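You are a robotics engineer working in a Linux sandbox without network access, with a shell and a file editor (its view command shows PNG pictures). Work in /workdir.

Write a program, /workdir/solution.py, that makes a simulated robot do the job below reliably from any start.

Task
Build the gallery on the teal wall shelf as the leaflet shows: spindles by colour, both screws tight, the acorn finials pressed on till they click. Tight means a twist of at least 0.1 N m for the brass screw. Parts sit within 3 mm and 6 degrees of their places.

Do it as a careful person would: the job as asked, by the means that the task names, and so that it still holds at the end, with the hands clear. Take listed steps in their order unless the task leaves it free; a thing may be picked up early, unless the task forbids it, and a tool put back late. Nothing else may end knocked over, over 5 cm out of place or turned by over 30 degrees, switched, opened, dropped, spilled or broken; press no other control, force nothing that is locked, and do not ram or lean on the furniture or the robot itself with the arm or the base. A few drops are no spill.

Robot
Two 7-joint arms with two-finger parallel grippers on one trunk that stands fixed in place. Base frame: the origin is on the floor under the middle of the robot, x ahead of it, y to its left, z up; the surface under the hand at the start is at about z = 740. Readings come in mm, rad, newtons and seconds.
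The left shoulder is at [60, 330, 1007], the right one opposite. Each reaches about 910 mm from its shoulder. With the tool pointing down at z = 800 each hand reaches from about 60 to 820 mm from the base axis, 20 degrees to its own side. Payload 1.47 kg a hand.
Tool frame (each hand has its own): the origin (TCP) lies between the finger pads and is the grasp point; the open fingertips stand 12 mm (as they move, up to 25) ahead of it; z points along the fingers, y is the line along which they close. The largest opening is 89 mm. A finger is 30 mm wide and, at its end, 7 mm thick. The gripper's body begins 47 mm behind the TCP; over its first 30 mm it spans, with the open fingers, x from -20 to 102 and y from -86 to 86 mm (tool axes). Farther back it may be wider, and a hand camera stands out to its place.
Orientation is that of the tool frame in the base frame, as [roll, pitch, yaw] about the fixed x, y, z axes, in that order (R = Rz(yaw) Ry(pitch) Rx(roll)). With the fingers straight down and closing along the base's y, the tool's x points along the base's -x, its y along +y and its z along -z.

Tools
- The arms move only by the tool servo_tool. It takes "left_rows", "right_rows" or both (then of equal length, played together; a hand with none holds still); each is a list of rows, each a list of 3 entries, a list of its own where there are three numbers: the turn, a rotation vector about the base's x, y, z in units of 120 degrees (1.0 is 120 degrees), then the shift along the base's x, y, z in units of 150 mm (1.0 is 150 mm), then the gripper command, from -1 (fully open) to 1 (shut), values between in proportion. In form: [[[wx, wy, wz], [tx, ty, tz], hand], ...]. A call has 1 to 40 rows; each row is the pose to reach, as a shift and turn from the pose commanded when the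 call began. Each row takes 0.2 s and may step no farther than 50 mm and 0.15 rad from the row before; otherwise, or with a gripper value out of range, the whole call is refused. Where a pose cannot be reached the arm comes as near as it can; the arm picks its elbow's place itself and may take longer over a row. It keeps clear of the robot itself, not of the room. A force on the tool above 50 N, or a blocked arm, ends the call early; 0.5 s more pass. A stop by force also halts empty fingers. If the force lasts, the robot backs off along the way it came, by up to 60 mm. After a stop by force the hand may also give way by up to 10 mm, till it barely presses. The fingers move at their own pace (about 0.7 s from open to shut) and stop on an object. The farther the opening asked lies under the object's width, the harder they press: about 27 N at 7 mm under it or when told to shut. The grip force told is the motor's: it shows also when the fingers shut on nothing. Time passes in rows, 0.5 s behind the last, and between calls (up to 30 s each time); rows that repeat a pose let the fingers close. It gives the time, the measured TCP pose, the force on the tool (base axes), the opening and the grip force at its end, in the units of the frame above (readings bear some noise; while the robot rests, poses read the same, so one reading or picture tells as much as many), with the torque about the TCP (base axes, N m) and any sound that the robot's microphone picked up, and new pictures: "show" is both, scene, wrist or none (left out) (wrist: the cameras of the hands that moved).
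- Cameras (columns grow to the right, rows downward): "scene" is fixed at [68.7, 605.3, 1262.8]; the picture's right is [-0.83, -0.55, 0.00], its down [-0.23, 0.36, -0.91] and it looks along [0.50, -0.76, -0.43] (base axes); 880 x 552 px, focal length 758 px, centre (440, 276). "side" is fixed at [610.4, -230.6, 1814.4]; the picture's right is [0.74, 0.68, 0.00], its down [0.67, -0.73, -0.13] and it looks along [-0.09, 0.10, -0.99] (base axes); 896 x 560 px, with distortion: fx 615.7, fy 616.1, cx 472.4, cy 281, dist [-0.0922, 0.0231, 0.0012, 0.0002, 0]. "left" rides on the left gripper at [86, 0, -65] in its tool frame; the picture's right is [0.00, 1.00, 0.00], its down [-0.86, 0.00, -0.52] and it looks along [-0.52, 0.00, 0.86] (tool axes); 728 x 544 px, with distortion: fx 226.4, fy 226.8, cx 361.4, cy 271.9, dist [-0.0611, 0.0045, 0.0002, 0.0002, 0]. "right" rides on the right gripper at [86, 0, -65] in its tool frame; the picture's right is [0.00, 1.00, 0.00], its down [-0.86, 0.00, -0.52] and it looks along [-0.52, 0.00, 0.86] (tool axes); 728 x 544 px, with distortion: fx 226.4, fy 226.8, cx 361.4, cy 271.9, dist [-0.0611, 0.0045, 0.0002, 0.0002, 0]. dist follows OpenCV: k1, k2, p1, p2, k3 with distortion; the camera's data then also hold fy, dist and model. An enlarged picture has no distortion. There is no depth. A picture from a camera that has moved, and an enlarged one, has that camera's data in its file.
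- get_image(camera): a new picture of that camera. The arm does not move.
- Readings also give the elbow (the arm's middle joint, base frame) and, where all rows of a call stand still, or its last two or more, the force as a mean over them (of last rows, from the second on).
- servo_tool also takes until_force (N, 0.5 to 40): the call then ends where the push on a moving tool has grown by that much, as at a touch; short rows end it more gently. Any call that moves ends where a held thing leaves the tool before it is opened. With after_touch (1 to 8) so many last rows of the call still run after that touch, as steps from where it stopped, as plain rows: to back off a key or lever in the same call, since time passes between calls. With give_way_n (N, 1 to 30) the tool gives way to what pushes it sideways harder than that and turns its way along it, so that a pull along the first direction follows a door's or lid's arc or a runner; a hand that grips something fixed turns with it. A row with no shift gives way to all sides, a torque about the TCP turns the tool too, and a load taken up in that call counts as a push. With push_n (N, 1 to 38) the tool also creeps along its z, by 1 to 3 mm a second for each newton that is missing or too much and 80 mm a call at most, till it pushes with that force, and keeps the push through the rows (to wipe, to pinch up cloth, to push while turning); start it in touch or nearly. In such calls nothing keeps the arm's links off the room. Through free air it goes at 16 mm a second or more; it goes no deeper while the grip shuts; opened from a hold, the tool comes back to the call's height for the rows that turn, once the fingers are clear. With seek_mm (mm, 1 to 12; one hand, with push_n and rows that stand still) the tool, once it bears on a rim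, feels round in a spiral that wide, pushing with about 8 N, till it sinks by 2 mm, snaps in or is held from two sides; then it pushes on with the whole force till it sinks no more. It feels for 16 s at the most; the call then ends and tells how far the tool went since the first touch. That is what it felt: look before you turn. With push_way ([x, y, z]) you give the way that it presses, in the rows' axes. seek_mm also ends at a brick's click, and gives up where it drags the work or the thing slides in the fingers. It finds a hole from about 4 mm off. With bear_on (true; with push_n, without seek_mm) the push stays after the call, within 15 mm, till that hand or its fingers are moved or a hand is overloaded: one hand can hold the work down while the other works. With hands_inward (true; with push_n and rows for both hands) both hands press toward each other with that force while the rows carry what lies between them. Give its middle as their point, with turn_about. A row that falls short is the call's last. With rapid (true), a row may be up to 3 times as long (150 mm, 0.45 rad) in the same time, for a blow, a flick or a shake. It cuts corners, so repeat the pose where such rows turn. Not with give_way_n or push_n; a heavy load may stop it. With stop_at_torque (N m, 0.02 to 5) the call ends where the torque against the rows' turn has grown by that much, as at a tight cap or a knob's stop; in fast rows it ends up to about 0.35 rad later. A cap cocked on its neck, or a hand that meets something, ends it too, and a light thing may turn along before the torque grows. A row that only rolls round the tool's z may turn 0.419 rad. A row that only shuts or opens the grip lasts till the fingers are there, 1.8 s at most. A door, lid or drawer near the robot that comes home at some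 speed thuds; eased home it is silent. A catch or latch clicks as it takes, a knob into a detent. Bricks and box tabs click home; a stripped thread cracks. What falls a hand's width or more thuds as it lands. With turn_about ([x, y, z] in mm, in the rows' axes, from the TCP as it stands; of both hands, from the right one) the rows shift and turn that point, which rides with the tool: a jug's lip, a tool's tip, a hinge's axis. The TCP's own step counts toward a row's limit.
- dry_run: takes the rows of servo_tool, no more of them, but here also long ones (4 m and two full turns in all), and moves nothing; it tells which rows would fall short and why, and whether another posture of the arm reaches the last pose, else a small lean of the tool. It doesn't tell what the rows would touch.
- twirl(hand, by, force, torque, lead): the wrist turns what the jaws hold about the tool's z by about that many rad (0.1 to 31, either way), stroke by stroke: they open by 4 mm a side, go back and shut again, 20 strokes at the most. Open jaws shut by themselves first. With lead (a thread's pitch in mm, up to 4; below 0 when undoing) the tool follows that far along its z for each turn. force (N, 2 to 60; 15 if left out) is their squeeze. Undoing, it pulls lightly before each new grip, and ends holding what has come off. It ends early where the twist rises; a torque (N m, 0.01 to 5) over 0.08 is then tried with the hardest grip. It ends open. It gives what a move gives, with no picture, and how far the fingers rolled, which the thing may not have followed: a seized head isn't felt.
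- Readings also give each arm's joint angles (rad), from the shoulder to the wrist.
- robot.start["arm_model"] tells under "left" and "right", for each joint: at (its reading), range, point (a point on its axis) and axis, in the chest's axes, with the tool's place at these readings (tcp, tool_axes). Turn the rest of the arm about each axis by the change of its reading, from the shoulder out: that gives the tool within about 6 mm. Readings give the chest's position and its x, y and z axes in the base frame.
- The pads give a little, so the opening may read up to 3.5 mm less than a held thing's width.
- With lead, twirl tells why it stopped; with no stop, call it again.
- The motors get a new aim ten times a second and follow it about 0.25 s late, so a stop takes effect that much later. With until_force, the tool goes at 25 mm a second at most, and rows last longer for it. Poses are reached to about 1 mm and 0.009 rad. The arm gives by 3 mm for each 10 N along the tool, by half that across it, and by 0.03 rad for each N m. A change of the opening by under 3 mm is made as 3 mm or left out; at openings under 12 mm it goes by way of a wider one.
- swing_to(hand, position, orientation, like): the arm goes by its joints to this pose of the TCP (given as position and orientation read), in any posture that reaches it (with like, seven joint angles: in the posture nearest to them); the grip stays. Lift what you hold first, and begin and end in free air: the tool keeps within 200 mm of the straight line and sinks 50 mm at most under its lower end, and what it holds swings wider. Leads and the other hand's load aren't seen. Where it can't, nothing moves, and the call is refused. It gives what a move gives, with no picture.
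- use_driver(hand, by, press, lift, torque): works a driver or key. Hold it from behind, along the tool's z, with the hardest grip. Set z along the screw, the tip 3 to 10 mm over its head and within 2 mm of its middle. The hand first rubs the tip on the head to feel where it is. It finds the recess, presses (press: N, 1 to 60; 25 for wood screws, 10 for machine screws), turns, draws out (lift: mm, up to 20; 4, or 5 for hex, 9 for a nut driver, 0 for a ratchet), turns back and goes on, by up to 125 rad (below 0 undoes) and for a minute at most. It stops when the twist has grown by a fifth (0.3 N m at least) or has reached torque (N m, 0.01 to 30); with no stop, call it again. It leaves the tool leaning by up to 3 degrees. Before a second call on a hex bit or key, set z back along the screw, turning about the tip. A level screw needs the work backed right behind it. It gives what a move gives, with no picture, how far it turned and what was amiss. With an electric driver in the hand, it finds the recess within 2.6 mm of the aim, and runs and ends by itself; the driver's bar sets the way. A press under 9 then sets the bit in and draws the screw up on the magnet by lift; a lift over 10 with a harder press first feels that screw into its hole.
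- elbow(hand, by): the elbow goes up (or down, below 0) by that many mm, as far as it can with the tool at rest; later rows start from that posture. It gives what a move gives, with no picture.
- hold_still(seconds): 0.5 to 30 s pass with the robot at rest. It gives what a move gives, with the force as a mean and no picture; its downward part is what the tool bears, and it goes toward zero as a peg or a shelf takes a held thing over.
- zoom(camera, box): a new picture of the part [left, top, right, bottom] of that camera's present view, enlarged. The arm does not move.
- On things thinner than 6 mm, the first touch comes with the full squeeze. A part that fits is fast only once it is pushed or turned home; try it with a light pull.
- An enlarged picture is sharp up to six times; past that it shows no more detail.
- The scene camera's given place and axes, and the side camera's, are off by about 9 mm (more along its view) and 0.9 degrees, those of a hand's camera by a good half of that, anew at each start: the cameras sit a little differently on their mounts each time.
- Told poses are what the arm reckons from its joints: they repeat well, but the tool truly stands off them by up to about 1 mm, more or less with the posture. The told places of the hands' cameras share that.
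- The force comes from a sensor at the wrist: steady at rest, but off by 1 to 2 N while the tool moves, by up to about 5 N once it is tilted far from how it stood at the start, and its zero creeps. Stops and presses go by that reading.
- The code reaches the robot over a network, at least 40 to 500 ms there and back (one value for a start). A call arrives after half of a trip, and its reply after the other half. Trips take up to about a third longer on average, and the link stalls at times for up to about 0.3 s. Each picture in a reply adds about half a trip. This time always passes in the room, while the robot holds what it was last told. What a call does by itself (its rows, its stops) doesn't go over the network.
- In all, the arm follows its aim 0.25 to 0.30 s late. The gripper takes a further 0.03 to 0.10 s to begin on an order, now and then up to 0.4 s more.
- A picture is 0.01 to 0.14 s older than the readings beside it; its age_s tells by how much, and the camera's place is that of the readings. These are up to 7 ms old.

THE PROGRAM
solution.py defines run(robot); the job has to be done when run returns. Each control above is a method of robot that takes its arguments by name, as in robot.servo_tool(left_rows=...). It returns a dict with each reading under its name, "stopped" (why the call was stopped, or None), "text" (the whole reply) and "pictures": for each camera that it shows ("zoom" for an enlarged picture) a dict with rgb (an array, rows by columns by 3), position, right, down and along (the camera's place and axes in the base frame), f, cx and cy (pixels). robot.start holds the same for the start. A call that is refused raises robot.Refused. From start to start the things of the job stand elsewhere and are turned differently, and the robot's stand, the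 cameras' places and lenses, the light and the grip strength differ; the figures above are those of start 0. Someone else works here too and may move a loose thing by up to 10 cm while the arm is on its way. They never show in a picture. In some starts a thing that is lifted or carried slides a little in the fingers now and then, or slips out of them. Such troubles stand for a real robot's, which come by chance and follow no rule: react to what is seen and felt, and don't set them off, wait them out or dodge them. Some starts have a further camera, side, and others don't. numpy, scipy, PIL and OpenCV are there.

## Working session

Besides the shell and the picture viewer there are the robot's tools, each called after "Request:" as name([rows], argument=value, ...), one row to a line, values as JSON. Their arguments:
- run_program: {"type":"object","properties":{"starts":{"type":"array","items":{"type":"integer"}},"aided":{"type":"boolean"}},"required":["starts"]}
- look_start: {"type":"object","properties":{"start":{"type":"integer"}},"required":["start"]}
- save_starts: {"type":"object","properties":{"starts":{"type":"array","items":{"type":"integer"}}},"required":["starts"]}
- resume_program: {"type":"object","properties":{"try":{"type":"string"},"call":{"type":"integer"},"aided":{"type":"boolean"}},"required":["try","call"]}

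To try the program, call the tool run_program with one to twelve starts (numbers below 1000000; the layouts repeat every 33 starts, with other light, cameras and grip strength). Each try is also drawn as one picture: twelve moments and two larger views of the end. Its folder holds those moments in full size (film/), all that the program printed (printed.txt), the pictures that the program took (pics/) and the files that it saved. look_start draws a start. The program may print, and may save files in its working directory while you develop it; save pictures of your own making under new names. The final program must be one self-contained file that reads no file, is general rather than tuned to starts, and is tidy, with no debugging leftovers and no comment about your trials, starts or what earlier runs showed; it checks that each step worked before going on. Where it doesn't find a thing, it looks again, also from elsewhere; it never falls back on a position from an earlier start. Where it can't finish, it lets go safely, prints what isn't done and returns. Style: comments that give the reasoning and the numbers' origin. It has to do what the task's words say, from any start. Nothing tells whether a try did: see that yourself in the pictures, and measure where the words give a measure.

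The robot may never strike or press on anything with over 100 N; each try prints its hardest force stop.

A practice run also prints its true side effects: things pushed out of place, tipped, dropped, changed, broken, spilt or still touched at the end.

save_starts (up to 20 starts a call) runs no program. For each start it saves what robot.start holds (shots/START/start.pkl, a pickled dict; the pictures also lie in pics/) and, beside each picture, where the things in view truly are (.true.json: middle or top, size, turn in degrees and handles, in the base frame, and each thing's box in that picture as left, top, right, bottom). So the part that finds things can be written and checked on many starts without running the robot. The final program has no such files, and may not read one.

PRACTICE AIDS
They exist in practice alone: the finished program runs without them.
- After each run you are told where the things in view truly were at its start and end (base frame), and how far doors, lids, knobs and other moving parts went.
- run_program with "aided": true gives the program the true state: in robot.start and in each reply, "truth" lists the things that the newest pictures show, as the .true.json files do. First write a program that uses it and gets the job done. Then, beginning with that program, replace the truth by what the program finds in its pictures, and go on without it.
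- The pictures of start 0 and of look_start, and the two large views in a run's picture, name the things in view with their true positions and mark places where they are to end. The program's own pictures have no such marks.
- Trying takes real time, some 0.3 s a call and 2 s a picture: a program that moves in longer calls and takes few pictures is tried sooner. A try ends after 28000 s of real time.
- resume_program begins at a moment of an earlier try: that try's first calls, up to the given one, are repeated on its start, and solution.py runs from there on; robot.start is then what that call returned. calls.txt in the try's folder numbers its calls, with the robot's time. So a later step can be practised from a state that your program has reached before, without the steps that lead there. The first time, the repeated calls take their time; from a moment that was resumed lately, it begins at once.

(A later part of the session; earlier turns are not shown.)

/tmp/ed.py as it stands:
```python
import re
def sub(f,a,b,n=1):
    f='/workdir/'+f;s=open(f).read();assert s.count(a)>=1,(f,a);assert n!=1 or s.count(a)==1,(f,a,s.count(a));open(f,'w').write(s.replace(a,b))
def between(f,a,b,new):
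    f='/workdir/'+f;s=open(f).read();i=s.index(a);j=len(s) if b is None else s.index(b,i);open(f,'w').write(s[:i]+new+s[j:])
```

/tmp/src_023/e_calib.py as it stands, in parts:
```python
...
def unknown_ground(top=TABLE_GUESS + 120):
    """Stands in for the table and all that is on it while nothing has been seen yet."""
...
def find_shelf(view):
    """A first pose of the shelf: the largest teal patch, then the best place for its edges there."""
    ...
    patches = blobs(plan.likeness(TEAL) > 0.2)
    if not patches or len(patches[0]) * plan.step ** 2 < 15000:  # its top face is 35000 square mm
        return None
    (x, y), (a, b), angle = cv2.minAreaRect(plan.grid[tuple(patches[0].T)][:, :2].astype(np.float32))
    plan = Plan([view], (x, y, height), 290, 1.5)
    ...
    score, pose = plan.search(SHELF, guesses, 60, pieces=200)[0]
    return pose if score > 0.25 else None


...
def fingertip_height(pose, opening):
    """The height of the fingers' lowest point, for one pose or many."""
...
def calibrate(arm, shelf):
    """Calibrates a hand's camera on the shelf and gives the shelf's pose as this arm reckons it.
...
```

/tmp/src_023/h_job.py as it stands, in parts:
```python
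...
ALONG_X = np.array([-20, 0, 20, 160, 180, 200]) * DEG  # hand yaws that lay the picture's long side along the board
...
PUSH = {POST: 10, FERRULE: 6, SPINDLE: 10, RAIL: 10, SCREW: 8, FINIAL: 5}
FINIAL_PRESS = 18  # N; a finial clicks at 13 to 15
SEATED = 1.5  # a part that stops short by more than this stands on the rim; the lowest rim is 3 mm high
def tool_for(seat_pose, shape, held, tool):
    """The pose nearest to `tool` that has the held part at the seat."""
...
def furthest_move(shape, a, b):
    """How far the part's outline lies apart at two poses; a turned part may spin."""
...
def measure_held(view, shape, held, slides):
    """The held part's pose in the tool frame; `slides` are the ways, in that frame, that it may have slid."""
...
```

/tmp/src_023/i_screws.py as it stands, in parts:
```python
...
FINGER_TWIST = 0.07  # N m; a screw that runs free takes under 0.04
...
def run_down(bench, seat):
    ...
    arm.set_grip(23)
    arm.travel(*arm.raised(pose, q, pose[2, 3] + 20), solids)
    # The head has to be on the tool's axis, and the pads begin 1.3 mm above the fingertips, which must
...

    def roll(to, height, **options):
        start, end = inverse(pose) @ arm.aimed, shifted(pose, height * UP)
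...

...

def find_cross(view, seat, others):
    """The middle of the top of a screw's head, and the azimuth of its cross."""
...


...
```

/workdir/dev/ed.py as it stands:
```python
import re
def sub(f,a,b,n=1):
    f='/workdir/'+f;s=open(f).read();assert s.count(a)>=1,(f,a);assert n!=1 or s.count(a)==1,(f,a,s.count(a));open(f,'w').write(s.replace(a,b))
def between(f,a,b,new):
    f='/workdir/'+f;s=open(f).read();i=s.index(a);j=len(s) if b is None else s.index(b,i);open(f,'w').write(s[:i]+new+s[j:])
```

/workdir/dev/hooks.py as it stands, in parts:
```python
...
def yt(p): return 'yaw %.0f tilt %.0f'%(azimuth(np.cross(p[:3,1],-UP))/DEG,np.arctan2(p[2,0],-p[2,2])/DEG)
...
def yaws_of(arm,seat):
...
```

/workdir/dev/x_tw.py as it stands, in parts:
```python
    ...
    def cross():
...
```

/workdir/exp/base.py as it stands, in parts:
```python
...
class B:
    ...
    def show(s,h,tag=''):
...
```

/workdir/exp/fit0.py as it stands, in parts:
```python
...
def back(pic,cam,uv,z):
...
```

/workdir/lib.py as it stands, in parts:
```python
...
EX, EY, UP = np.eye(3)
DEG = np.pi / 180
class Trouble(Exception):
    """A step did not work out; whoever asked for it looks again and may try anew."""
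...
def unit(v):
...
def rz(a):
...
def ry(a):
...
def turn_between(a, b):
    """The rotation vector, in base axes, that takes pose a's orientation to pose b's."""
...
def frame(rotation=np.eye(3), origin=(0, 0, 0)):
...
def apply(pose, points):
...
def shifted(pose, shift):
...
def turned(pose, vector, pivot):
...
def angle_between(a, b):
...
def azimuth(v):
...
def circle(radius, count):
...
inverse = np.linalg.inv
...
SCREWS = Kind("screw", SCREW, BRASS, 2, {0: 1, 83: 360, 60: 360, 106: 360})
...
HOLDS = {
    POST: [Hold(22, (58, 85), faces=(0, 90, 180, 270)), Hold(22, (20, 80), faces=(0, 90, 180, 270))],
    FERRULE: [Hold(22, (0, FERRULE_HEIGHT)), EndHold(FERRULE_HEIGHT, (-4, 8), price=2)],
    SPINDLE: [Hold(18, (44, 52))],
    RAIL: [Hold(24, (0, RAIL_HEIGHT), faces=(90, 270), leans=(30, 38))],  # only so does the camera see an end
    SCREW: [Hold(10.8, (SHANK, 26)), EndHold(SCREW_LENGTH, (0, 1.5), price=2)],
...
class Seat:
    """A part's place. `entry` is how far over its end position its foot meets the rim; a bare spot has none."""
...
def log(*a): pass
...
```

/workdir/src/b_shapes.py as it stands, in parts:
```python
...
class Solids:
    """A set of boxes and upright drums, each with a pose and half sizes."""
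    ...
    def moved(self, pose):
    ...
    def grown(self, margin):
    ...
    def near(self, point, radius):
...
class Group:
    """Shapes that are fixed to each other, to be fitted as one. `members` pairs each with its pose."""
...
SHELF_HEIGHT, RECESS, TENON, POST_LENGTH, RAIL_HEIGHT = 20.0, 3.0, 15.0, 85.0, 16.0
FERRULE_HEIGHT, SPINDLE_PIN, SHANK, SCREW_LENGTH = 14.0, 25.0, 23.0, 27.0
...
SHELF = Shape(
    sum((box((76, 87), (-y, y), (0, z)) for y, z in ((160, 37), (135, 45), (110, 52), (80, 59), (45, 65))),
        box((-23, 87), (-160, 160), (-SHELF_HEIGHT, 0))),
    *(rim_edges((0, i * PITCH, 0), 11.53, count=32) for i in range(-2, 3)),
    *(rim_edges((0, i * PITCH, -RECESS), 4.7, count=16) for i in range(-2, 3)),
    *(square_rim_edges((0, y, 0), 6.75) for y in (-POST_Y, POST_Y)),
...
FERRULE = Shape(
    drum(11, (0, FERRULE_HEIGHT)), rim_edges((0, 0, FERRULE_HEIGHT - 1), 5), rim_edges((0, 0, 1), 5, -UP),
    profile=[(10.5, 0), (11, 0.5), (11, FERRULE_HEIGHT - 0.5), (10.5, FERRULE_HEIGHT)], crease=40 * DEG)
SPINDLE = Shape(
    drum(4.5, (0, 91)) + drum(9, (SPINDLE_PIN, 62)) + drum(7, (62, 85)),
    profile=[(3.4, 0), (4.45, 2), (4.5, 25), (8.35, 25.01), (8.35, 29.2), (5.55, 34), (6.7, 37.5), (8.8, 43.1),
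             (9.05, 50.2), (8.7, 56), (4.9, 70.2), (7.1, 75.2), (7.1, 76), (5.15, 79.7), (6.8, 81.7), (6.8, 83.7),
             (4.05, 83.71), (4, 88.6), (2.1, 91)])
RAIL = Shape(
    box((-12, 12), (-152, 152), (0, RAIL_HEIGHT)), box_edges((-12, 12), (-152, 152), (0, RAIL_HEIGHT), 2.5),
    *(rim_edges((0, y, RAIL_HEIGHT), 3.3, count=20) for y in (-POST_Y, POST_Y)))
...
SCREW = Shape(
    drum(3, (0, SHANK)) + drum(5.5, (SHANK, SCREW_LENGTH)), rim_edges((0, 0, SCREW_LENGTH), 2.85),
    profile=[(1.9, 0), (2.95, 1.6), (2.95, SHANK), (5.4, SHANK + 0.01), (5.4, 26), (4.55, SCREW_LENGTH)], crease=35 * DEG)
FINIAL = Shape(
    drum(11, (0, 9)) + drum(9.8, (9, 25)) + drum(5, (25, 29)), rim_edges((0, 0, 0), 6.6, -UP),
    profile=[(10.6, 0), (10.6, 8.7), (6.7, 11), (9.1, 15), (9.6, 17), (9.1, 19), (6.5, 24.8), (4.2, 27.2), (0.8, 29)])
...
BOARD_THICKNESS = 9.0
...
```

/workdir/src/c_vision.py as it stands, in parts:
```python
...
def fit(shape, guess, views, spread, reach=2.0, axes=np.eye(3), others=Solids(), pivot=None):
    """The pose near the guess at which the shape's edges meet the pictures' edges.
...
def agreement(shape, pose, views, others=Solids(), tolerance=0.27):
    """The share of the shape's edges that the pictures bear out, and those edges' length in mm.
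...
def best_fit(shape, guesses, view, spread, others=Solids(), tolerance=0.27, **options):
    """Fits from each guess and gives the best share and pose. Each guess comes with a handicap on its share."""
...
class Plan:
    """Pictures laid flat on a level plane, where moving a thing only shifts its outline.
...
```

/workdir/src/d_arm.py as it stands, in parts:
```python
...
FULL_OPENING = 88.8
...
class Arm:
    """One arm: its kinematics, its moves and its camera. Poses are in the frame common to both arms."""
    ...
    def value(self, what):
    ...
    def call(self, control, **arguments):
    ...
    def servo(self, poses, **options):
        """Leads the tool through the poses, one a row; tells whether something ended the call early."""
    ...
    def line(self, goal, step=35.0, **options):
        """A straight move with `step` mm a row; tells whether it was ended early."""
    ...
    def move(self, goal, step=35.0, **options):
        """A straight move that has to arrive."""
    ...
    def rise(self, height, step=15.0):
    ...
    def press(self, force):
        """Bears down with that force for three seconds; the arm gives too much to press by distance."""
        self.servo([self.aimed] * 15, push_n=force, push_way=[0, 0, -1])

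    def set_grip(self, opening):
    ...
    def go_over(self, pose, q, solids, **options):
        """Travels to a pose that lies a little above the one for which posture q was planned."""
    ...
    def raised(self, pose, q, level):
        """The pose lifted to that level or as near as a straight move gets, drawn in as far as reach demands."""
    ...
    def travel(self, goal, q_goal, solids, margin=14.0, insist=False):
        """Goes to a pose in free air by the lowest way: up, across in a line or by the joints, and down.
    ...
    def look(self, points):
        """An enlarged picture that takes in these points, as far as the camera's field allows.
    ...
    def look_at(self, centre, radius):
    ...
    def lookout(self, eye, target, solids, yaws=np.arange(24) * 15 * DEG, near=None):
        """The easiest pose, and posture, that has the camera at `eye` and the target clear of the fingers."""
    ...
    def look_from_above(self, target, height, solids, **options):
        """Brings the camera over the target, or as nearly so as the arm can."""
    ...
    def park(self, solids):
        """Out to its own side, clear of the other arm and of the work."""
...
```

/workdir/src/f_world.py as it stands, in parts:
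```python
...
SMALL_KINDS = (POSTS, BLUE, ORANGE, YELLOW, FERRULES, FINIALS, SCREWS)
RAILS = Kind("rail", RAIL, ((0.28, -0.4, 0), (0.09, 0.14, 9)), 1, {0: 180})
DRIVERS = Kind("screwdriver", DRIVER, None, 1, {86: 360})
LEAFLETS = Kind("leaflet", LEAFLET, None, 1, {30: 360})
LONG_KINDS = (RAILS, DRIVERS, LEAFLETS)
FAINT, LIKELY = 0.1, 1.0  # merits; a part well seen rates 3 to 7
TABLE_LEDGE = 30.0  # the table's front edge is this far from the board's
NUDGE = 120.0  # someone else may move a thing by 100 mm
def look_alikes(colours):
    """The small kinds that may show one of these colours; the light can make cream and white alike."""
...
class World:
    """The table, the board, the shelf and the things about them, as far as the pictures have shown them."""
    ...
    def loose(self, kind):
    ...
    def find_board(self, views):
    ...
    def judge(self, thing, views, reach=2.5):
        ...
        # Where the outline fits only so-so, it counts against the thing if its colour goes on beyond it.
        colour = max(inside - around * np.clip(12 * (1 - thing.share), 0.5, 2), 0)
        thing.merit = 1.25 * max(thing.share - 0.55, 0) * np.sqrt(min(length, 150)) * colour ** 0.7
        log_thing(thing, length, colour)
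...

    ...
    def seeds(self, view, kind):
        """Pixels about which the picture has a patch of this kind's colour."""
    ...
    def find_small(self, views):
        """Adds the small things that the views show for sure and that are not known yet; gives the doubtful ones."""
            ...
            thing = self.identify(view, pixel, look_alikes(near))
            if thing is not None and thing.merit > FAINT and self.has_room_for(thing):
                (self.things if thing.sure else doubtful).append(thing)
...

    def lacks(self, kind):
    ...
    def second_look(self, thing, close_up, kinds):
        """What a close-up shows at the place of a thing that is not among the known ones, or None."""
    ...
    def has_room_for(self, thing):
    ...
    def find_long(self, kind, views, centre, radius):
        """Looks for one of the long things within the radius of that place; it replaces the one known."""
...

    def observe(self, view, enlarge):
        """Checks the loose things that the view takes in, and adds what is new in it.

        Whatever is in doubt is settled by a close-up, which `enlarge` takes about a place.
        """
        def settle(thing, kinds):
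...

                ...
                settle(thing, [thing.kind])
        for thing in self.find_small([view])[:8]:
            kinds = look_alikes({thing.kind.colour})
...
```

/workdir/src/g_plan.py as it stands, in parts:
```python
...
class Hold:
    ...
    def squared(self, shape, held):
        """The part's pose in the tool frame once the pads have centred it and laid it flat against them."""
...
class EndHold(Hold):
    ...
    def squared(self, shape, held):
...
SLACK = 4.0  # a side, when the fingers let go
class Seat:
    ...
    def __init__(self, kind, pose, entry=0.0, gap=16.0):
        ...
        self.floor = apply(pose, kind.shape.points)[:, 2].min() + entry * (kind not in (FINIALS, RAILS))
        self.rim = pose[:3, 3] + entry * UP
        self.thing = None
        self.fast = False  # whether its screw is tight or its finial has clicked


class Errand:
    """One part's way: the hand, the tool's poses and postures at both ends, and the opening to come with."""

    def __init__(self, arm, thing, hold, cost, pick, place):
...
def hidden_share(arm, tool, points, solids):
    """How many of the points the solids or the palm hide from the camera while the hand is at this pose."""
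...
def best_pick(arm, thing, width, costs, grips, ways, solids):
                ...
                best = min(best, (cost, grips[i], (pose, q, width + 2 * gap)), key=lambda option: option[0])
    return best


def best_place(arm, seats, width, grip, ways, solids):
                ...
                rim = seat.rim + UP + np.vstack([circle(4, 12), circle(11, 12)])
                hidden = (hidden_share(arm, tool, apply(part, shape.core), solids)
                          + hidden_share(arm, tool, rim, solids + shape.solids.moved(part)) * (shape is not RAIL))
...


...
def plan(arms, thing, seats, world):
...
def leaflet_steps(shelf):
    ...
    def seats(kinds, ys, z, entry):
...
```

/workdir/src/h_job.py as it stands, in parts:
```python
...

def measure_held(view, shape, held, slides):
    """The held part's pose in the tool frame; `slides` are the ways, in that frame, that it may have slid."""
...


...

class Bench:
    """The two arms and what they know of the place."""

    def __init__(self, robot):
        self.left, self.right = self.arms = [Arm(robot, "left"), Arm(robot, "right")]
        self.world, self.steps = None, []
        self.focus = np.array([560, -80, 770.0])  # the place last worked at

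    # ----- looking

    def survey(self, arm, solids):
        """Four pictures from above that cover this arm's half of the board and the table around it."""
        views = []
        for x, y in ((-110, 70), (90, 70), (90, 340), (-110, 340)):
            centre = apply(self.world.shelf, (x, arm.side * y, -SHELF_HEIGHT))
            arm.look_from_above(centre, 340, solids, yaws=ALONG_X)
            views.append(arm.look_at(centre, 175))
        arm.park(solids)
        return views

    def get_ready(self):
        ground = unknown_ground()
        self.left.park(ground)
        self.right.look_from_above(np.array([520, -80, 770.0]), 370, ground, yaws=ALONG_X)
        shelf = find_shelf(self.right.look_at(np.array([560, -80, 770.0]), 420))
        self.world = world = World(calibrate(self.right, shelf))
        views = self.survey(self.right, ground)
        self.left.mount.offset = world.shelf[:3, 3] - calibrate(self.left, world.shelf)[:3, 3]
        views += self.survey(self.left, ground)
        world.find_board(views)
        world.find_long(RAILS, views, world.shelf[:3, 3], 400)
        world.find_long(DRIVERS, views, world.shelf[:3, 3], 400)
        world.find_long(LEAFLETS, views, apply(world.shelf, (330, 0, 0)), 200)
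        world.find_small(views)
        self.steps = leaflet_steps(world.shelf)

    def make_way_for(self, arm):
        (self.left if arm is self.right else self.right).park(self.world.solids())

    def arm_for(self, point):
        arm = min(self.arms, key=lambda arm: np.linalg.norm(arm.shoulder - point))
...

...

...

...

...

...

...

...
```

View /workdir/pics/m.png

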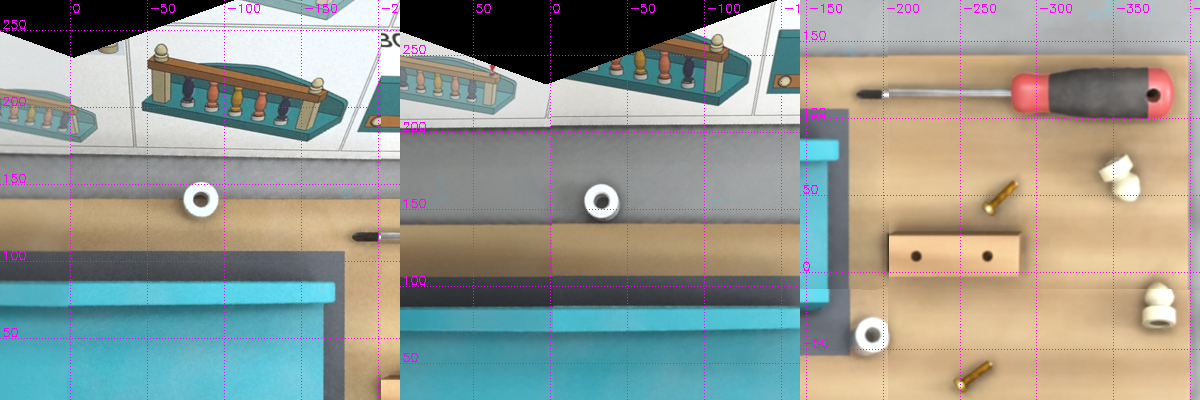

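```bash
cd /workdir/dev; python3 - <<'E'
from ed import *
f='src/f_world.py'
sub(f,"FAINT, LIKELY = 0.1, 1.0  # merits; a part well seen rates 3 to 7","LIKELY = 1.0  # a merit; a part well seen rates 3 to 7")
sub(f,"colour = max(inside - around * np.clip(12 * (1 - thing.share), 0.5, 2), 0)","colour = max(inside - around * np.clip(12 * (1 - thing.share), 0.5, 2), 0.02 * inside)")
sub(f,"1.25 * max(thing.share - 0.55, 0) *","1.25 * max(thing.share - 0.55, 0.03 * thing.share) *")
sub(f,"thing is not None and thing.merit > FAINT and","thing is not None and")
sub(f,"def observe(self, view, enlarge):","def observe(self, view, enlarge, effort):")
sub(f,"Whatever is in doubt is settled by a close-up, which `enlarge` takes about a place.","Doubts are settled by close-ups, which `enlarge` takes about a place; `effort` limits those of new things.")
between(f,"        for thing in self.find_small([view])[:8]:",None,'''        for thing in self.find_small([view]):
            kinds = look_alikes({thing.kind.colour})
            if effort and any(map(self.lacks, kinds)) and self.has_room_for(thing):
                settle(thing, kinds)
                effort -= 1
''')
f='src/g_plan.py'
between(f,"                hidden = (hidden_share(arm, tool, apply","    return best\n",'''                blind = hidden_share(arm, tool, rim, solids + shape.solids.moved(part)) * (shape is not RAIL)
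                cost = base_cost + crowding + 3 * hidden_share(arm, tool, apply(part, shape.core), solids) + 8 * blind ** 3
                if q is not None and cost < best[0]:
                    best = cost, (seat, pose, q)
''')
f='src/h_job.py'
between(f,'def measure_held','class Bench','''def measure_held(errand, view, others=Solids()):
    """Measures how the part lies in the fingers, where its weight or a push may have slid or swung it.

    One picture cannot tell a shift along the line of sight, so once the part has been seen in the
    hand, any change is put down to a slide up or down.
    """
    tool, held = view.tool, errand.held
    down, first_down = (unit(-pose[2, :3] * (1, 0, 1)) for pose in (tool, errand.pick))
    ways = [down] + [first_down] * (not errand.measured and angle_between(down, first_down) > 0.3)
    spread = (0.25, 0.3, 1.5, 0.01, 0.03, 0.01) if errand.measured else (0.7, 0.4, 0.7, 0.01, 0.03, 0.01)
    axes = tool[:3, :3] @ np.stack([np.cross(EY, down), EY, down], 1)
    grip = apply(held, np.mean(errand.hold.zone) * UP)
    for slides, swings, enough in ((range(-4, 11, 2), [0], 0.82), (range(-8, 27, 2), [0, -8, 8, -16, 16], 0.72)):
        guesses = [(0.06 * bool(slide or swing), tool @ shifted(turned(held, swing * DEG * EY, grip), slide * way))
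                   for way, slide, swing in itertools.product(ways, slides, swings)]
        share, pose = best_fit(errand.thing.shape, guesses, view, spread, others, axes=axes)
        log('held', '%.2f' % share, apply(inverse(tool) @ pose, errand.thing.shape.middle) - apply(held, errand.thing.shape.middle), turn_between(held, inverse(tool) @ pose) / DEG)
        if share > enough:
            errand.held, errand.measured = inverse(tool) @ pose, True
            errand.arm.load = apply(errand.held, errand.thing.shape.points)
            return
    raise Trouble(f"the {errand.thing.kind.name} is not seen in the fingers")


def feel_in(arm, goal, force, spots):
    """Lowers the tool to the goal; where its load lands on the rim, it tries again at the next of the spots.

    The fits are closer than the arm's repeatability of some 0.4 mm. Spot 0 is the goal itself, and
    the others wind outward from it like a sunflower's seeds. Gives how far short it ended.
    """
    for k in spots:
        aside = shifted(goal, 0.35 * np.sqrt(k) * rz(2.4 * k) @ EX)
        if k:
            arm.line(shifted(aside, (arm.pose[2, 3] - goal[2, 3] + 1.5) * UP))
        arm.line(shifted(aside, -(2 + 0.4 * force) * UP), 2, until_force=force)
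        short = arm.pose[2, 3] - goal[2, 3]
        log('peck', k, arm.pose[:3, 3] - goal[:3, 3], arm.value('wrist_force'))
        if short < SEATED:
            break
    return short


''')
between(f,'class Bench',None,'''class Bench:
    """The two arms and what they know of the place."""

    def __init__(self, robot):
        self.left, self.right = self.arms = [Arm(robot, "left"), Arm(robot, "right")]
        self.world, self.steps = None, []
        self.focus = np.array([560, -80, 770.0])  # the place last worked at
        self.shelf_in_doubt = False
        self.homes = {}  # where the things that are not built in were first taken from

    # ----- looking

    def survey(self, arm, solids):
        """Four pictures from above that cover this arm's half of the board and the table around it."""
        views = []
        for x, y in ((-110, 70), (90, 70), (90, 340), (-110, 340)):
            centre = apply(self.world.shelf, (x, arm.side * y, -SHELF_HEIGHT))
            arm.look_from_above(centre, 340, solids, yaws=ALONG_X)
            views.append(arm.look_at(centre, 175))
        arm.park(solids)
        return views

    def get_ready(self, setbacks):
        """Finds the shelf, calibrates both hands on it and takes stock. Each new try starts from another place."""
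        ground, middle = unknown_ground(), np.array([520, -80, 770.0]) + 90 * bool(setbacks) * rz(2.4 * len(setbacks)) @ EX
        self.left.park(ground)
        self.right.look_from_above(middle, 370, ground, yaws=ALONG_X)
        shelf = find_shelf(self.right.look_at(middle + 40 * EX, 420))
        self.world = world = World(calibrate(self.right, shelf))
        views = self.survey(self.right, ground)
        self.left.mount.offset = self.left.mount.offset + world.shelf[:3, 3] - calibrate(self.left, world.shelf)[:3, 3]
        views += self.survey(self.left, ground)
        world.find_board(views)
        world.find_long(RAILS, views, world.shelf[:3, 3], 400)
        world.find_long(DRIVERS, views, world.shelf[:3, 3], 400)
        world.find_long(LEAFLETS, views, apply(world.shelf, (330, 0, 0)), 200)
        for thing in world.find_small(views):  # each gets a close look before it is gripped
            if thing.merit > LIKELY / 2 and world.lacks(thing.kind) and world.has_room_for(thing):
                world.things.append(thing)
        self.steps = leaflet_steps(world.shelf)

    def make_way_for(self, arm):
        (self.left if arm is self.right else self.right).park(self.world.solids())

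    def arm_for(self, point):
        arm = min(self.arms, key=lambda arm: np.linalg.norm(arm.shoulder - point))
        self.make_way_for(arm)
        return arm

    def look_about(self, place, height, effort=6):
        """Takes in what lies about that place."""
        arm = self.arm_for(place)
        arm.look_from_above(place, height, self.world.solids())
        view = arm.look_at(place, 0.55 * height)
        self.world.observe(view, arm.look_at, effort)
        return view

    def search(self, kind, height):
        """Looks the table over patch by patch, the nearest first, until one more of that kind is known."""
        world, views, known = self.world, [], len(self.world.loose(kind))
        patches = [apply(world.shelf, (x, y, -SHELF_HEIGHT)) for x in (-160, 0, 170) for y in range(-450, 451, 180)]
        for patch in [self.focus] + sorted(patches, key=lambda patch: np.linalg.norm(patch - self.focus)):
            with contextlib.suppress(Trouble):
                views.append(self.look_about(np.r_[patch[:2], world.board_top], height, 12 * (kind in SMALL_KINDS)))
                if kind in LONG_KINDS:
                    world.find_long(kind, views, world.shelf[:3, 3], 400)
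            log('search', kind.name, patch, len(world.loose(kind)))
            if len(world.loose(kind)) > known:
                return

    def inspect(self, errand):
        """Looks at the errand's part from above, where it may have been moved; gives it and the camera's place."""
        arm, world, kind, place = errand.arm, self.world, errand.thing.kind, errand.thing.middle
        arm.look_from_above(place, 210, world.solids(), near=errand.q_pick)
        view = arm.look_at(place, NUDGE + 0.7 * kind.shape.radius * (kind in LONG_KINDS))
        world.observe(view, arm.look_at, 4)
        if kind in LONG_KINDS:
            world.find_long(kind, [view], place, NUDGE)
        thing = min(world.loose(kind), key=lambda other: np.linalg.norm(other.middle - place), default=None)
        if thing is not None and np.linalg.norm(thing.middle - place) < 30:
            thing.set_aside = errand.thing.set_aside
            if kind in SMALL_KINDS:
                world.things.remove(thing)
                thing = world.second_look(thing, arm.look_at(thing.middle, kind.shape.radius + 10), [kind])
                world.things += [thing] if thing else []
            if thing is not None:
                log('inspect', thing.kind.name, thing.middle, thing.pose[:3, 2], np.array(thing.debug), 'moved', thing.middle - place)
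                return thing, view.eye
        raise Trouble(f"the {kind.name} is not where it was")

    def follow_shelf(self):
        """Measures the shelf anew. It stands loose on its mat, and takes along what is built on it."""
        world, middle = self.world, apply(self.world.shelf, SHELF.middle * (1, 1, 0))
        arm = self.arm_for(middle)
        arm.look_from_above(middle, 270, world.solids())
        view = arm.look_at(middle, 230)
        guesses = [turned(world.shelf, twist * UP, middle) for twist in np.arange(-15, 15.1, 1) * DEG]
        _, pose = Plan([view], middle, 330, 1.5).search(SHELF, guesses, NUDGE, pieces=200)[0]
        built = [thing for thing in world.things if thing.seat is not None]
        others = sum((thing.solids for thing in built), Solids()).moved(pose @ inverse(world.shelf))
        for reach in (4, 2):
            pose = fit(SHELF, pose, [view], (5, 5, 0.01, 1e-4, 1e-4, 0.03), reach, others=others)
        log('shelf', agreement(SHELF, pose, [view], others, 0.6), pose[:3, 3] - world.shelf[:3, 3], turn_between(world.shelf, pose) / DEG)
        if agreement(SHELF, pose, [view], others, 0.6)[0] < 0.6:
            raise Trouble("the shelf is not seen")
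        if furthest_move(SHELF, world.shelf, pose) > 2.5:  # less may be the arm's own error
            for holder in built + sum(self.steps, []):
                holder.pose = pose @ inverse(world.shelf) @ holder.pose
            world.shelf = pose

    def measure_seat(self, view, seat, hiding=Solids()):
        """The seat's pose as this picture shows it, from the shelf and from what the part will touch there."""
        built = [(t.shape, t.pose) for t in self.world.things if t.seat not in (None, seat)]
        points = apply(seat.pose, seat.kind.shape.points)
        built.append((SHELF, self.world.shelf))
        touched = [shape.solids.moved(pose).distance(points).min() < 2 for shape, pose in built]
        others = sum((shape.solids.moved(pose) for (shape, pose), it in zip(built, touched) if not it), hiding)
        group, spread = Group(list(itertools.compress(built, touched))), (1.5, 1.5, 0.3, 0.002, 0.002, 0.004)
        guesses = [(0, np.eye(4))] + [(0.15, frame(origin=way)) for way in circle(4.5, 6)]
        _, error = best_fit(group, guesses, view, spread, others, reach=3.5, pivot=seat.rim)
        error = fit(group, error, [view], spread, 1.5, others=others, pivot=seat.rim)
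        share, length = agreement(group, error, [view], others)
        log('seat', np.array([share, length]), apply(error, seat.rim) - seat.rim, turn_between(np.eye(4), error) * 1e3)
        self.shelf_in_doubt |= share < 0.45 or np.linalg.norm(apply(error, seat.rim) - seat.rim) > 4
        if share < 0.45 or length < 25:
            raise Trouble(f"the place of a {seat.kind.name} is not seen")
        return error @ seat.pose

    def is_seated(self, seat, view):
        """Whether the picture shows the seat's part in its place; if not, the part's pose is what it does show."""
        shape, others = seat.kind.shape, self.world.solids(seat.thing).near(seat.rim, 200)
        try:
            seen = self.measure_seat(view, seat, shape.solids.grown(0.5).moved(seat.pose))
        except Trouble:
            return False
        guesses = [(0.05 * way.any(), shifted(seen, way)) for way in (0 * UP, *circle(2, 4), 2 * UP, 4 * UP, 7 * UP)]
        share, pose = best_fit(shape, guesses, view, (0.7, 0.7, 1, 0.03, 0.03, 0.03), others.moved(seen @ inverse(seat.pose)))
        shift = apply(pose, shape.middle) - apply(seen, shape.middle)
        log('SEATED?', seat.kind.name, '%.2f' % share, shift, turn_between(seen, pose) / DEG)
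        # The task allows 3 mm and 6 degrees; a part that is higher by nearly that much is caught on the rim.
        seated = share > 0.7 and shift[2] < 1.8 and np.linalg.norm(shift) < 3 and angle_between(pose[:3, 2], UP) < 5 * DEG
        seat.thing.pose = seat.pose if seated else seat.pose @ inverse(seen) @ pose
        return seated

    def front_view(self, seat, bearing=0.0):
        """A close-up of a seat from in front of the gallery and a little above, where nothing hides it."""
        arm, solids = self.arm_for(seat.rim), self.world.solids()
        for distance in (170, 220):
            eye = seat.rim + distance * self.world.shelf[:3, :3] @ rz(bearing) @ unit(np.array([-1, 0, 0.8]))
            pose, q = arm.lookout(eye, seat.rim, solids)
            if pose is not None:
                arm.travel(pose, q, solids)
                return arm.look(np.vstack([seat.thing.core, seat.rim + circle(35, 8)]))
        raise Trouble(f"no camera gets a sight of the {seat.kind.name}")

    def confirm(self, seat, arm):
        """Checks that a part is in its seat, from a second side if need be. If it is not, it is loose again."""
        thing = seat.thing
        if not (self.is_seated(seat, arm.look(np.vstack([thing.core, seat.rim + circle(35, 8)])))
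                or self.is_seated(seat, self.front_view(seat))):
            seat.thing, thing.seat, thing.askew, self.focus = None, None, True, seat.rim
            self.look_about(seat.rim, 220)
            raise Trouble(f"the {seat.kind.name} is not in its seat")

    # ----- taking a part

    def choose(self, seats, setbacks):
        """The handiest errand for one of the seats. What lies where there have been setbacks comes last."""
        def cheapest():
            errands = [plan(self.arms, thing, [seat for seat in seats if seat.kind is kind], world)
                       for kind in kinds for thing in world.loose(kind)]
            return min(filter(None, errands), default=None, key=lambda errand: errand.cost - 3 * errand.thing.set_aside
                       + 4 * sum(np.linalg.norm(errand.thing.middle - place) < 15 for place in setbacks))

        world, kinds = self.world, list(dict.fromkeys(seat.kind for seat in seats))
        errand = cheapest()
        if errand is None:  # what is known may not lie quite as thought, and there may be more
            for thing in sum(map(world.loose, kinds), []):
                self.look_about(thing.middle, 200)
            for kind in list(filter(world.lacks, kinds))[:1]:
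                self.search(kind, (300 if kind in LONG_KINDS else 220) + 40 * (len(setbacks) % 3))
            errand = cheapest()
        if errand is None:
            raise Trouble(f"no {kinds[0].name} is found that can be gripped")
        return errand

    def approach(self, arm, thing, seats, last_eye):
        """Brings the open fingers over the part and measures it from there; gives the errand to go by."""
        world, shape = self.world, thing.shape
        sight = (last_eye - thing.middle) / (last_eye - thing.middle)[2]
        for _ in range(3):
            errand = plan([arm], thing, seats, world)
            if errand is None:
                raise Trouble(f"no grip on the {thing.kind.name} has room")
            log('plan', arm.name, type(errand.hold).__name__, '%.1f' % errand.cost, errand.pick[:3, 3], yt(errand.pick), errand.opening, '->', errand.seat.pose[:3, 3], yt(errand.place))
            above = shifted(errand.pick, (thing.top + 15 - fingertip_height(errand.pick, errand.opening)) * UP)
            arm.set_grip(errand.opening)
            arm.go_over(above, errand.q_pick, world.solids())
            view, before = arm.look_at(thing.middle, shape.radius + 10), thing.pose
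            # From above it is hard to tell whether a thing at the board's edge is on the board or beside it.
            lifts = BOARD_THICKNESS * np.array([0, -0.5, 0.5, -1, 1])
            guesses = [(0.01 * abs(lift), shifted(before, lift * sight)) for lift in lifts]
            share, pose = best_fit(shape, guesses, view, (2, 2, 0.4, 0.04, 0.04, 0.1),
                                   world.solids(thing).near(thing.middle, 150), tolerance=0.45, reach=2.5)
            log('approach', apply(pose, shape.middle), pose[:3, 2], share, furthest_move(shape, before, pose))
            if share < 0.5:
                raise Trouble(f"the {thing.kind.name} is not under the fingers")
            thing.pose = pose
            if furthest_move(shape, before, pose) < 2:
                break
        errand.pick = shifted(errand.pick, (thing.middle - apply(before, shape.middle)) * (1, 1, 0))
        return errand

    def pick(self, errand):
        """Shuts the fingers on the part and notes how it lies in them."""
        arm, thing, above = errand.arm, errand.thing, errand.arm.aimed
        if arm.line(errand.pick, 8, until_force=4):
            if arm.pose[2, 3] - errand.pick[2, 3] > 2.5:
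                arm.move(above)
                raise Trouble(f"the fingers met something at the {thing.kind.name}")
            arm.rise(0.7)
        arm.set_grip(0)
        if abs(arm.opening - errand.hold.width) > 3:
            arm.set_grip(errand.opening)
            arm.move(above)
            raise Trouble(f"the fingers did not get the {thing.kind.name}")
        held = inverse(arm.pose) @ thing.pose
        if (errand.place @ held)[:3, 2] @ errand.seat.pose[:3, 2] < 0 and thing.shape is FERRULE:  # either end up
            held = held @ frame(ry(np.pi), FERRULE_HEIGHT * UP)
        log('picked', held[:3, 3], held[:3, 2], arm.value('wrist_force'))
        errand.pick, errand.held = arm.pose, errand.hold.squared(thing.shape, held)
        arm.load, thing.pose, thing.askew = apply(errand.held, thing.shape.points), arm.pose @ errand.held, False
        if thing.kind is DRIVERS:
            self.homes.setdefault(DRIVERS, thing.pose)
        self.world.things.remove(thing)

    @contextlib.contextmanager
    def holding(self, seats, setbacks):
        """Takes up a part for one of the seats; if it is still in the hand afterwards, it goes back."""
        errand = self.choose(seats, setbacks)
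        self.focus = errand.thing.middle
        self.make_way_for(errand.arm)
        thing, eye = self.inspect(errand)
        errand = self.approach(errand.arm, thing, [seat for seat in seats if seat.kind is thing.kind], eye)
        self.pick(errand)
        try:
            errand.arm.rise(40, 10)
            yield errand
        finally:
            if errand.held is not None:
                self.put_back(errand)

    # ----- putting it down

    def let_go(self, errand, pose):
        arm, thing = errand.arm, errand.thing
        arm.load, errand.held, thing.pose = np.zeros((0, 3)), None, pose
        self.world.things.append(thing)
        arm.set_grip(errand.hold.width + 2 * SLACK)
        arm.rise(max(thing.top + 15 - fingertip_height(arm.pose, arm.opening), 15))

    def put_back(self, errand):
        """Takes the part back to where it came from or, if it has slipped out, looks where it fell."""
        arm, thing = errand.arm, errand.thing
        with contextlib.suppress(Trouble):
            arm.rise(30)
        for home in (self.homes.get(thing.kind, thing.pose), thing.pose, None):
            with contextlib.suppress(Trouble):
                if len(arm.load):
                    goal = shifted(arm.aimed, (self.world.table - apply(arm.aimed, arm.load)[:, 2].min()) * UP)
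                    if home is not None:  # with no way back, it is set down right here
                        goal = tool_for(home, thing.shape, errand.held, errand.pick)
                        arm.go_over(shifted(goal, 40 * UP), errand.q_pick, self.world.solids())
                    feel_in(arm, goal, 3, range(8 if thing.shape is SPINDLE else 1))  # the rack has holes too
                    return self.let_go(errand, arm.pose @ errand.held)
        if errand.held is not None:
            self.focus, arm.load = np.r_[arm.pose[:2, 3], self.world.board_top], np.zeros((0, 3))
            arm.set_grip(FULL_OPENING / 2)
            self.look_about(self.focus, 260)

    def set_aside(self, errand):
        arm = errand.arm
        arm.go_over(shifted(errand.place, 25 * UP), errand.q_place, self.world.solids())
        arm.line(shifted(errand.place, -1 * UP), 5, until_force=3)
        errand.thing.set_aside = True
        self.let_go(errand, arm.pose @ errand.held)

    def line_up(self, errand, seen):
        """Measures part and seat in one picture, so that the arm's error drops out; gives the seat's pose."""
        arm, seat, shape = errand.arm, errand.seat, errand.thing.shape
        hover = seat.hover - 40 * self.world.shelf[:3, 0] * (shape is RAIL)  # right over its seat, the rail hides it
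        for _ in range(3):
            arm.move(shifted(tool_for(seen, shape, errand.held, arm.aimed), hover), 10)
            view = arm.look(np.vstack([apply(arm.pose @ errand.held, shape.points), seat.rim + circle(45, 8)]))
            measure_held(errand, view)
            part = view.tool @ errand.held
            seen = self.measure_seat(view, seat, shape.solids.grown(0.5).moved(part))
            if furthest_move(shape, part, shifted(tool_for(seen, shape, errand.held, arm.aimed) @ errand.held, hover)) < 4.5:
                break
        return seen

    def insert(self, errand):
        arm, seat, shape, seen = errand.arm, errand.seat, errand.thing.shape, errand.seat.pose
        in_front = 40 * self.world.shelf[:3, 0] * (shape is RAIL)
        above = shifted(tool_for(seen, shape, errand.held, errand.place), seat.hover - in_front)
        arm.go_over(above, errand.q_place, self.world.solids())
        clicks, spots = arm.clicks, itertools.count(1)
        for attempt in range(6):
            seen = self.line_up(errand, seen)
            goal = tool_for(seen, shape, errand.held, arm.aimed)
            if shape is RAIL:
                arm.move(shifted(goal, seat.hover), 10)
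            arm.move(shifted(goal, (seat.entry + 2) * UP), 6)
            if shape is FINIAL:  # its socket is a millimetre wider all round than the screw's head
                arm.line(shifted(goal, -3 * UP), 2, until_force=PUSH[shape])
                if arm.clicks == clicks:
                    arm.press(FINIAL_PRESS)
                if arm.clicks > clicks:
                    break
            elif shape is SCREW:  # each landing swings it a little between the pads, so it is looked at again
                feel_in(arm, goal, PUSH[shape], [max(attempt - 1, 0)])
            else:
                feel_in(arm, goal, PUSH[shape], [0, *itertools.islice(spots, 3)])
            # A part that stands on the rim may have slid up in the fingers while the tool went all the way.
            allowed = SEATED + 1.0 * (shape is FINIAL)
            if arm.pose[2, 3] - goal[2, 3] < allowed:
                view = arm.look(np.vstack([apply(arm.pose @ errand.held, shape.points), seat.rim + circle(25, 8)]))
                with contextlib.suppress(Trouble):
                    measure_held(errand, view, self.world.solids().near(seat.rim, 150).moved(seen @ inverse(seat.pose)))
                if (arm.pose @ errand.held)[2, 3] - seen[2, 3] < allowed:
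                    break
            arm.line(shifted(arm.aimed, (seen[2, 3] + seat.hover[2] - (arm.pose @ errand.held)[2, 3]) * UP), 10)
        else:
            raise Trouble(f"the {seat.kind.name} does not go in")
        log('INSERTED', seat.kind.name, (arm.pose @ errand.held)[:3, 3] - seen[:3, 3], arm.value('wrist_force'), arm.clicks - clicks)
        seat.thing, errand.thing.seat, seat.fast = errand.thing, seat, shape is FINIAL and arm.clicks > clicks
        self.let_go(errand, seat.pose)
        self.confirm(seat, arm)
''')
sub('src/g_plan.py','''        self.rim = pose[:3, 3] + entry * UP
        self.thing = None
        self.fast = False  # whether its screw is tight or its finial has clicked
''','''        self.thing = None
        self.fast = False  # whether its screw is tight or its finial has clicked

    @property
    def rim(self):
        return self.pose[:3, 3] + self.entry * UP
''')
sub('src/e_calib.py','''    if not patches or len(patches[0]) * plan.step ** 2 < 15000:  # its top face is 35000 square mm
        return None
''','''    if not patches or len(patches[0]) * plan.step ** 2 < 15000:  # its top face is 35000 square mm
        raise Trouble("nothing teal is seen that could be the shelf")
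''')
sub('src/e_calib.py','''    return pose if score > 0.25 else None
''','''    if score < 0.25:
        raise Trouble("the shelf's outline is not seen")
    return pose
''')
E
grep -n "rim" ../src/i_screws.py ../src/j_run.py | head -40
```

```text
../src/i_screws.py:31:    arm, solids = bench.arm_for(seat.rim), bench.world.solids()
../src/i_screws.py:32:    pose, q = over_screw(arm, seat.rim)
../src/i_screws.py:37:    view = arm.look_at(seat.rim, 35)
../src/i_screws.py:38:    pose = shifted(pose, bench.measure_seat(view, Seat(FINIALS, frame(origin=seat.rim), HEAD))[:3, 3] - seat.rim)
../src/i_screws.py:68:        seat.pose[2, 3] = seat.rim[2] - SHANK
../src/i_screws.py:77:    poses = [fit(SCREW, guess, [view], (1, 1, 0.1, 0.005, 0.005, 0.01), 1.2, others=others, pivot=seat.rim) for guess in guesses]
../src/i_screws.py:158:    _, _, top, cross = look_from_start(seat.rim + HEAD * UP, np.arange(12) * 30 * DEG, BLADES)
../src/j_run.py:42:    tips = [Seat(DRIVERS, frame(origin=seat.rim + UP), HEAD) for seat in seats]
../src/j_run.py:55:    shift = bench.measure_seat(arm.look_at(seat.rim, 45), seat, seat.thing.solids.grown(0.5))[:3, 3] - seat.pose[:3, 3]
../src/j_run.py:66:    bench.is_seated(seat, arm.look_at(seat.rim + 10 * UP, 45))
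../src/j_run.py:72:    return seat.pose[2, 3] < seat.rim[2] - SHANK + 0.5
```

```bash
cd /workdir/dev; python3 - <<'E'
from ed import *
sub('src/d_arm.py','''        """Bears down with that force for three seconds; the arm gives too much to press by distance."""
        self.servo([self.aimed] * 15, push_n=force, push_way=[0, 0, -1])
''','''        """Bears down with that force for three seconds, and eases off; the arm gives too much to press by distance."""
        for rows, push in ((15, force), (10, 4)):
            self.servo([self.aimed] * rows, push_n=push, push_way=[0, 0, -1])
''')
f='src/i_screws.py'
between(f,"    def roll(to, height","def find_cross",'''    def roll(to, start_height, end_height):
        angles = np.linspace(azimuth((inverse(pose) @ arm.aimed)[:, 0]), to, 14)
        heights = np.linspace(start_height, end_height, 14)
        arm.servo([shifted(pose @ frame(rz(angle)), height * UP) for angle, height in zip(angles, heights)])

    def twist():
        return arm.call("hold_still", seconds=1.0)[f"{arm.name}_ft_torque"][2]

    # Six turns of the 1 mm thread make nine strokes of 4 rad, in each of which the head sinks by 0.64 mm.
    # The first turns can bind and feel like the end, so the twist counts only from the seventh stroke on.
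    for stroke in range(15):
        roll(-2.0, 0.9, 0.9)
        arm.set_grip(0)
        if abs(arm.opening - HOLDS[SCREW][0].width) < 2:
            roll(2.0, 0.9, 0.3)
        gripping = twist()
        arm.set_grip(23)
        felt = gripping - twist()
        log('stroke', stroke, '%.3f' % felt, yaws_of(arm, seat))
        if stroke >= 6 and felt > FINGER_TWIST:
            break
    arm.rise(25)
    down = Seat(SCREWS, shifted(seat.pose, (seat.entry - SHANK) * UP), SHANK)
    down.thing, seat.thing.seat = seat.thing, down
    is_down = bench.is_seated(down, arm.look_at(seat.rim, 35)) or bench.is_seated(down, bench.front_view(down))
    seat.thing.seat = seat
    if is_down:
        seat.pose, seat.entry = down.pose, down.entry
    seat.thing.pose = seat.pose
    if not is_down:
        raise Trouble("a screw does not run down")


''')
sub(f,"arm.travel(*arm.raised(pose, q, pose[2, 3] + 20), solids)","arm.go_over(shifted(pose, 20 * UP), q, solids, insist=True)")
E
sed -n 14,45p ../src/i_screws.py
```

```text
BLADES = 12 * DEG  # the driver rests on one of its handle's flats, with the blades at this angle to the vertical
PLAY = 3 * DEG  # from being in line with the slots, the blades turn this far before they bear


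def over_screw(arm, head):
    """The fingers pointing down at the head, tilted only as far as reach demands, the last joint mid-range."""
    for tilt in np.arange(0, 8.1, 0.5) * DEG:
        axes = tool_axes(azimuth(head - arm.shoulder), tilt)
        q, _ = arm.posture(frame(axes, head - (finger_tip(19) + 8) * axes[:, 2]))
        if q is not None and q[3] > STRETCHED + 0.15:
            q = np.r_[q[:6], 0]
            return arm.forward(q)[0] @ frame(origin=8 * UP), q
    raise Trouble("a screw is out of reach")


def run_down(bench, seat):
    """Twirls a screw down with the fingertips until they slip on its head."""
    arm, solids = bench.arm_for(seat.rim), bench.world.solids()
    pose, q = over_screw(arm, seat.rim)
    arm.set_grip(23)
    arm.go_over(shifted(pose, 20 * UP), q, solids, insist=True)
    # The head has to be on the tool's axis, and the pads begin 1.3 mm above the fingertips, which must
    # therefore skim the rail. A picture gives the one, a touch the other.
    view = arm.look_at(seat.rim, 35)
    pose = shifted(pose, bench.measure_seat(view, Seat(FINIALS, frame(origin=seat.rim), HEAD))[:3, 3] - seat.rim)
    arm.move(shifted(pose, 5 * UP))
    if not arm.line(shifted(pose, -5 * UP), 2, until_force=2.5) or arm.pose[2, 3] > pose[2, 3] + 3:
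        raise Trouble("the fingertips did not find the rail")
    log('touch', arm.pose[:3, 3] - pose[:3, 3], yt(pose))
    pose[2, 3] = arm.pose[2, 3]

    def roll(to, start_height, end_height):
```

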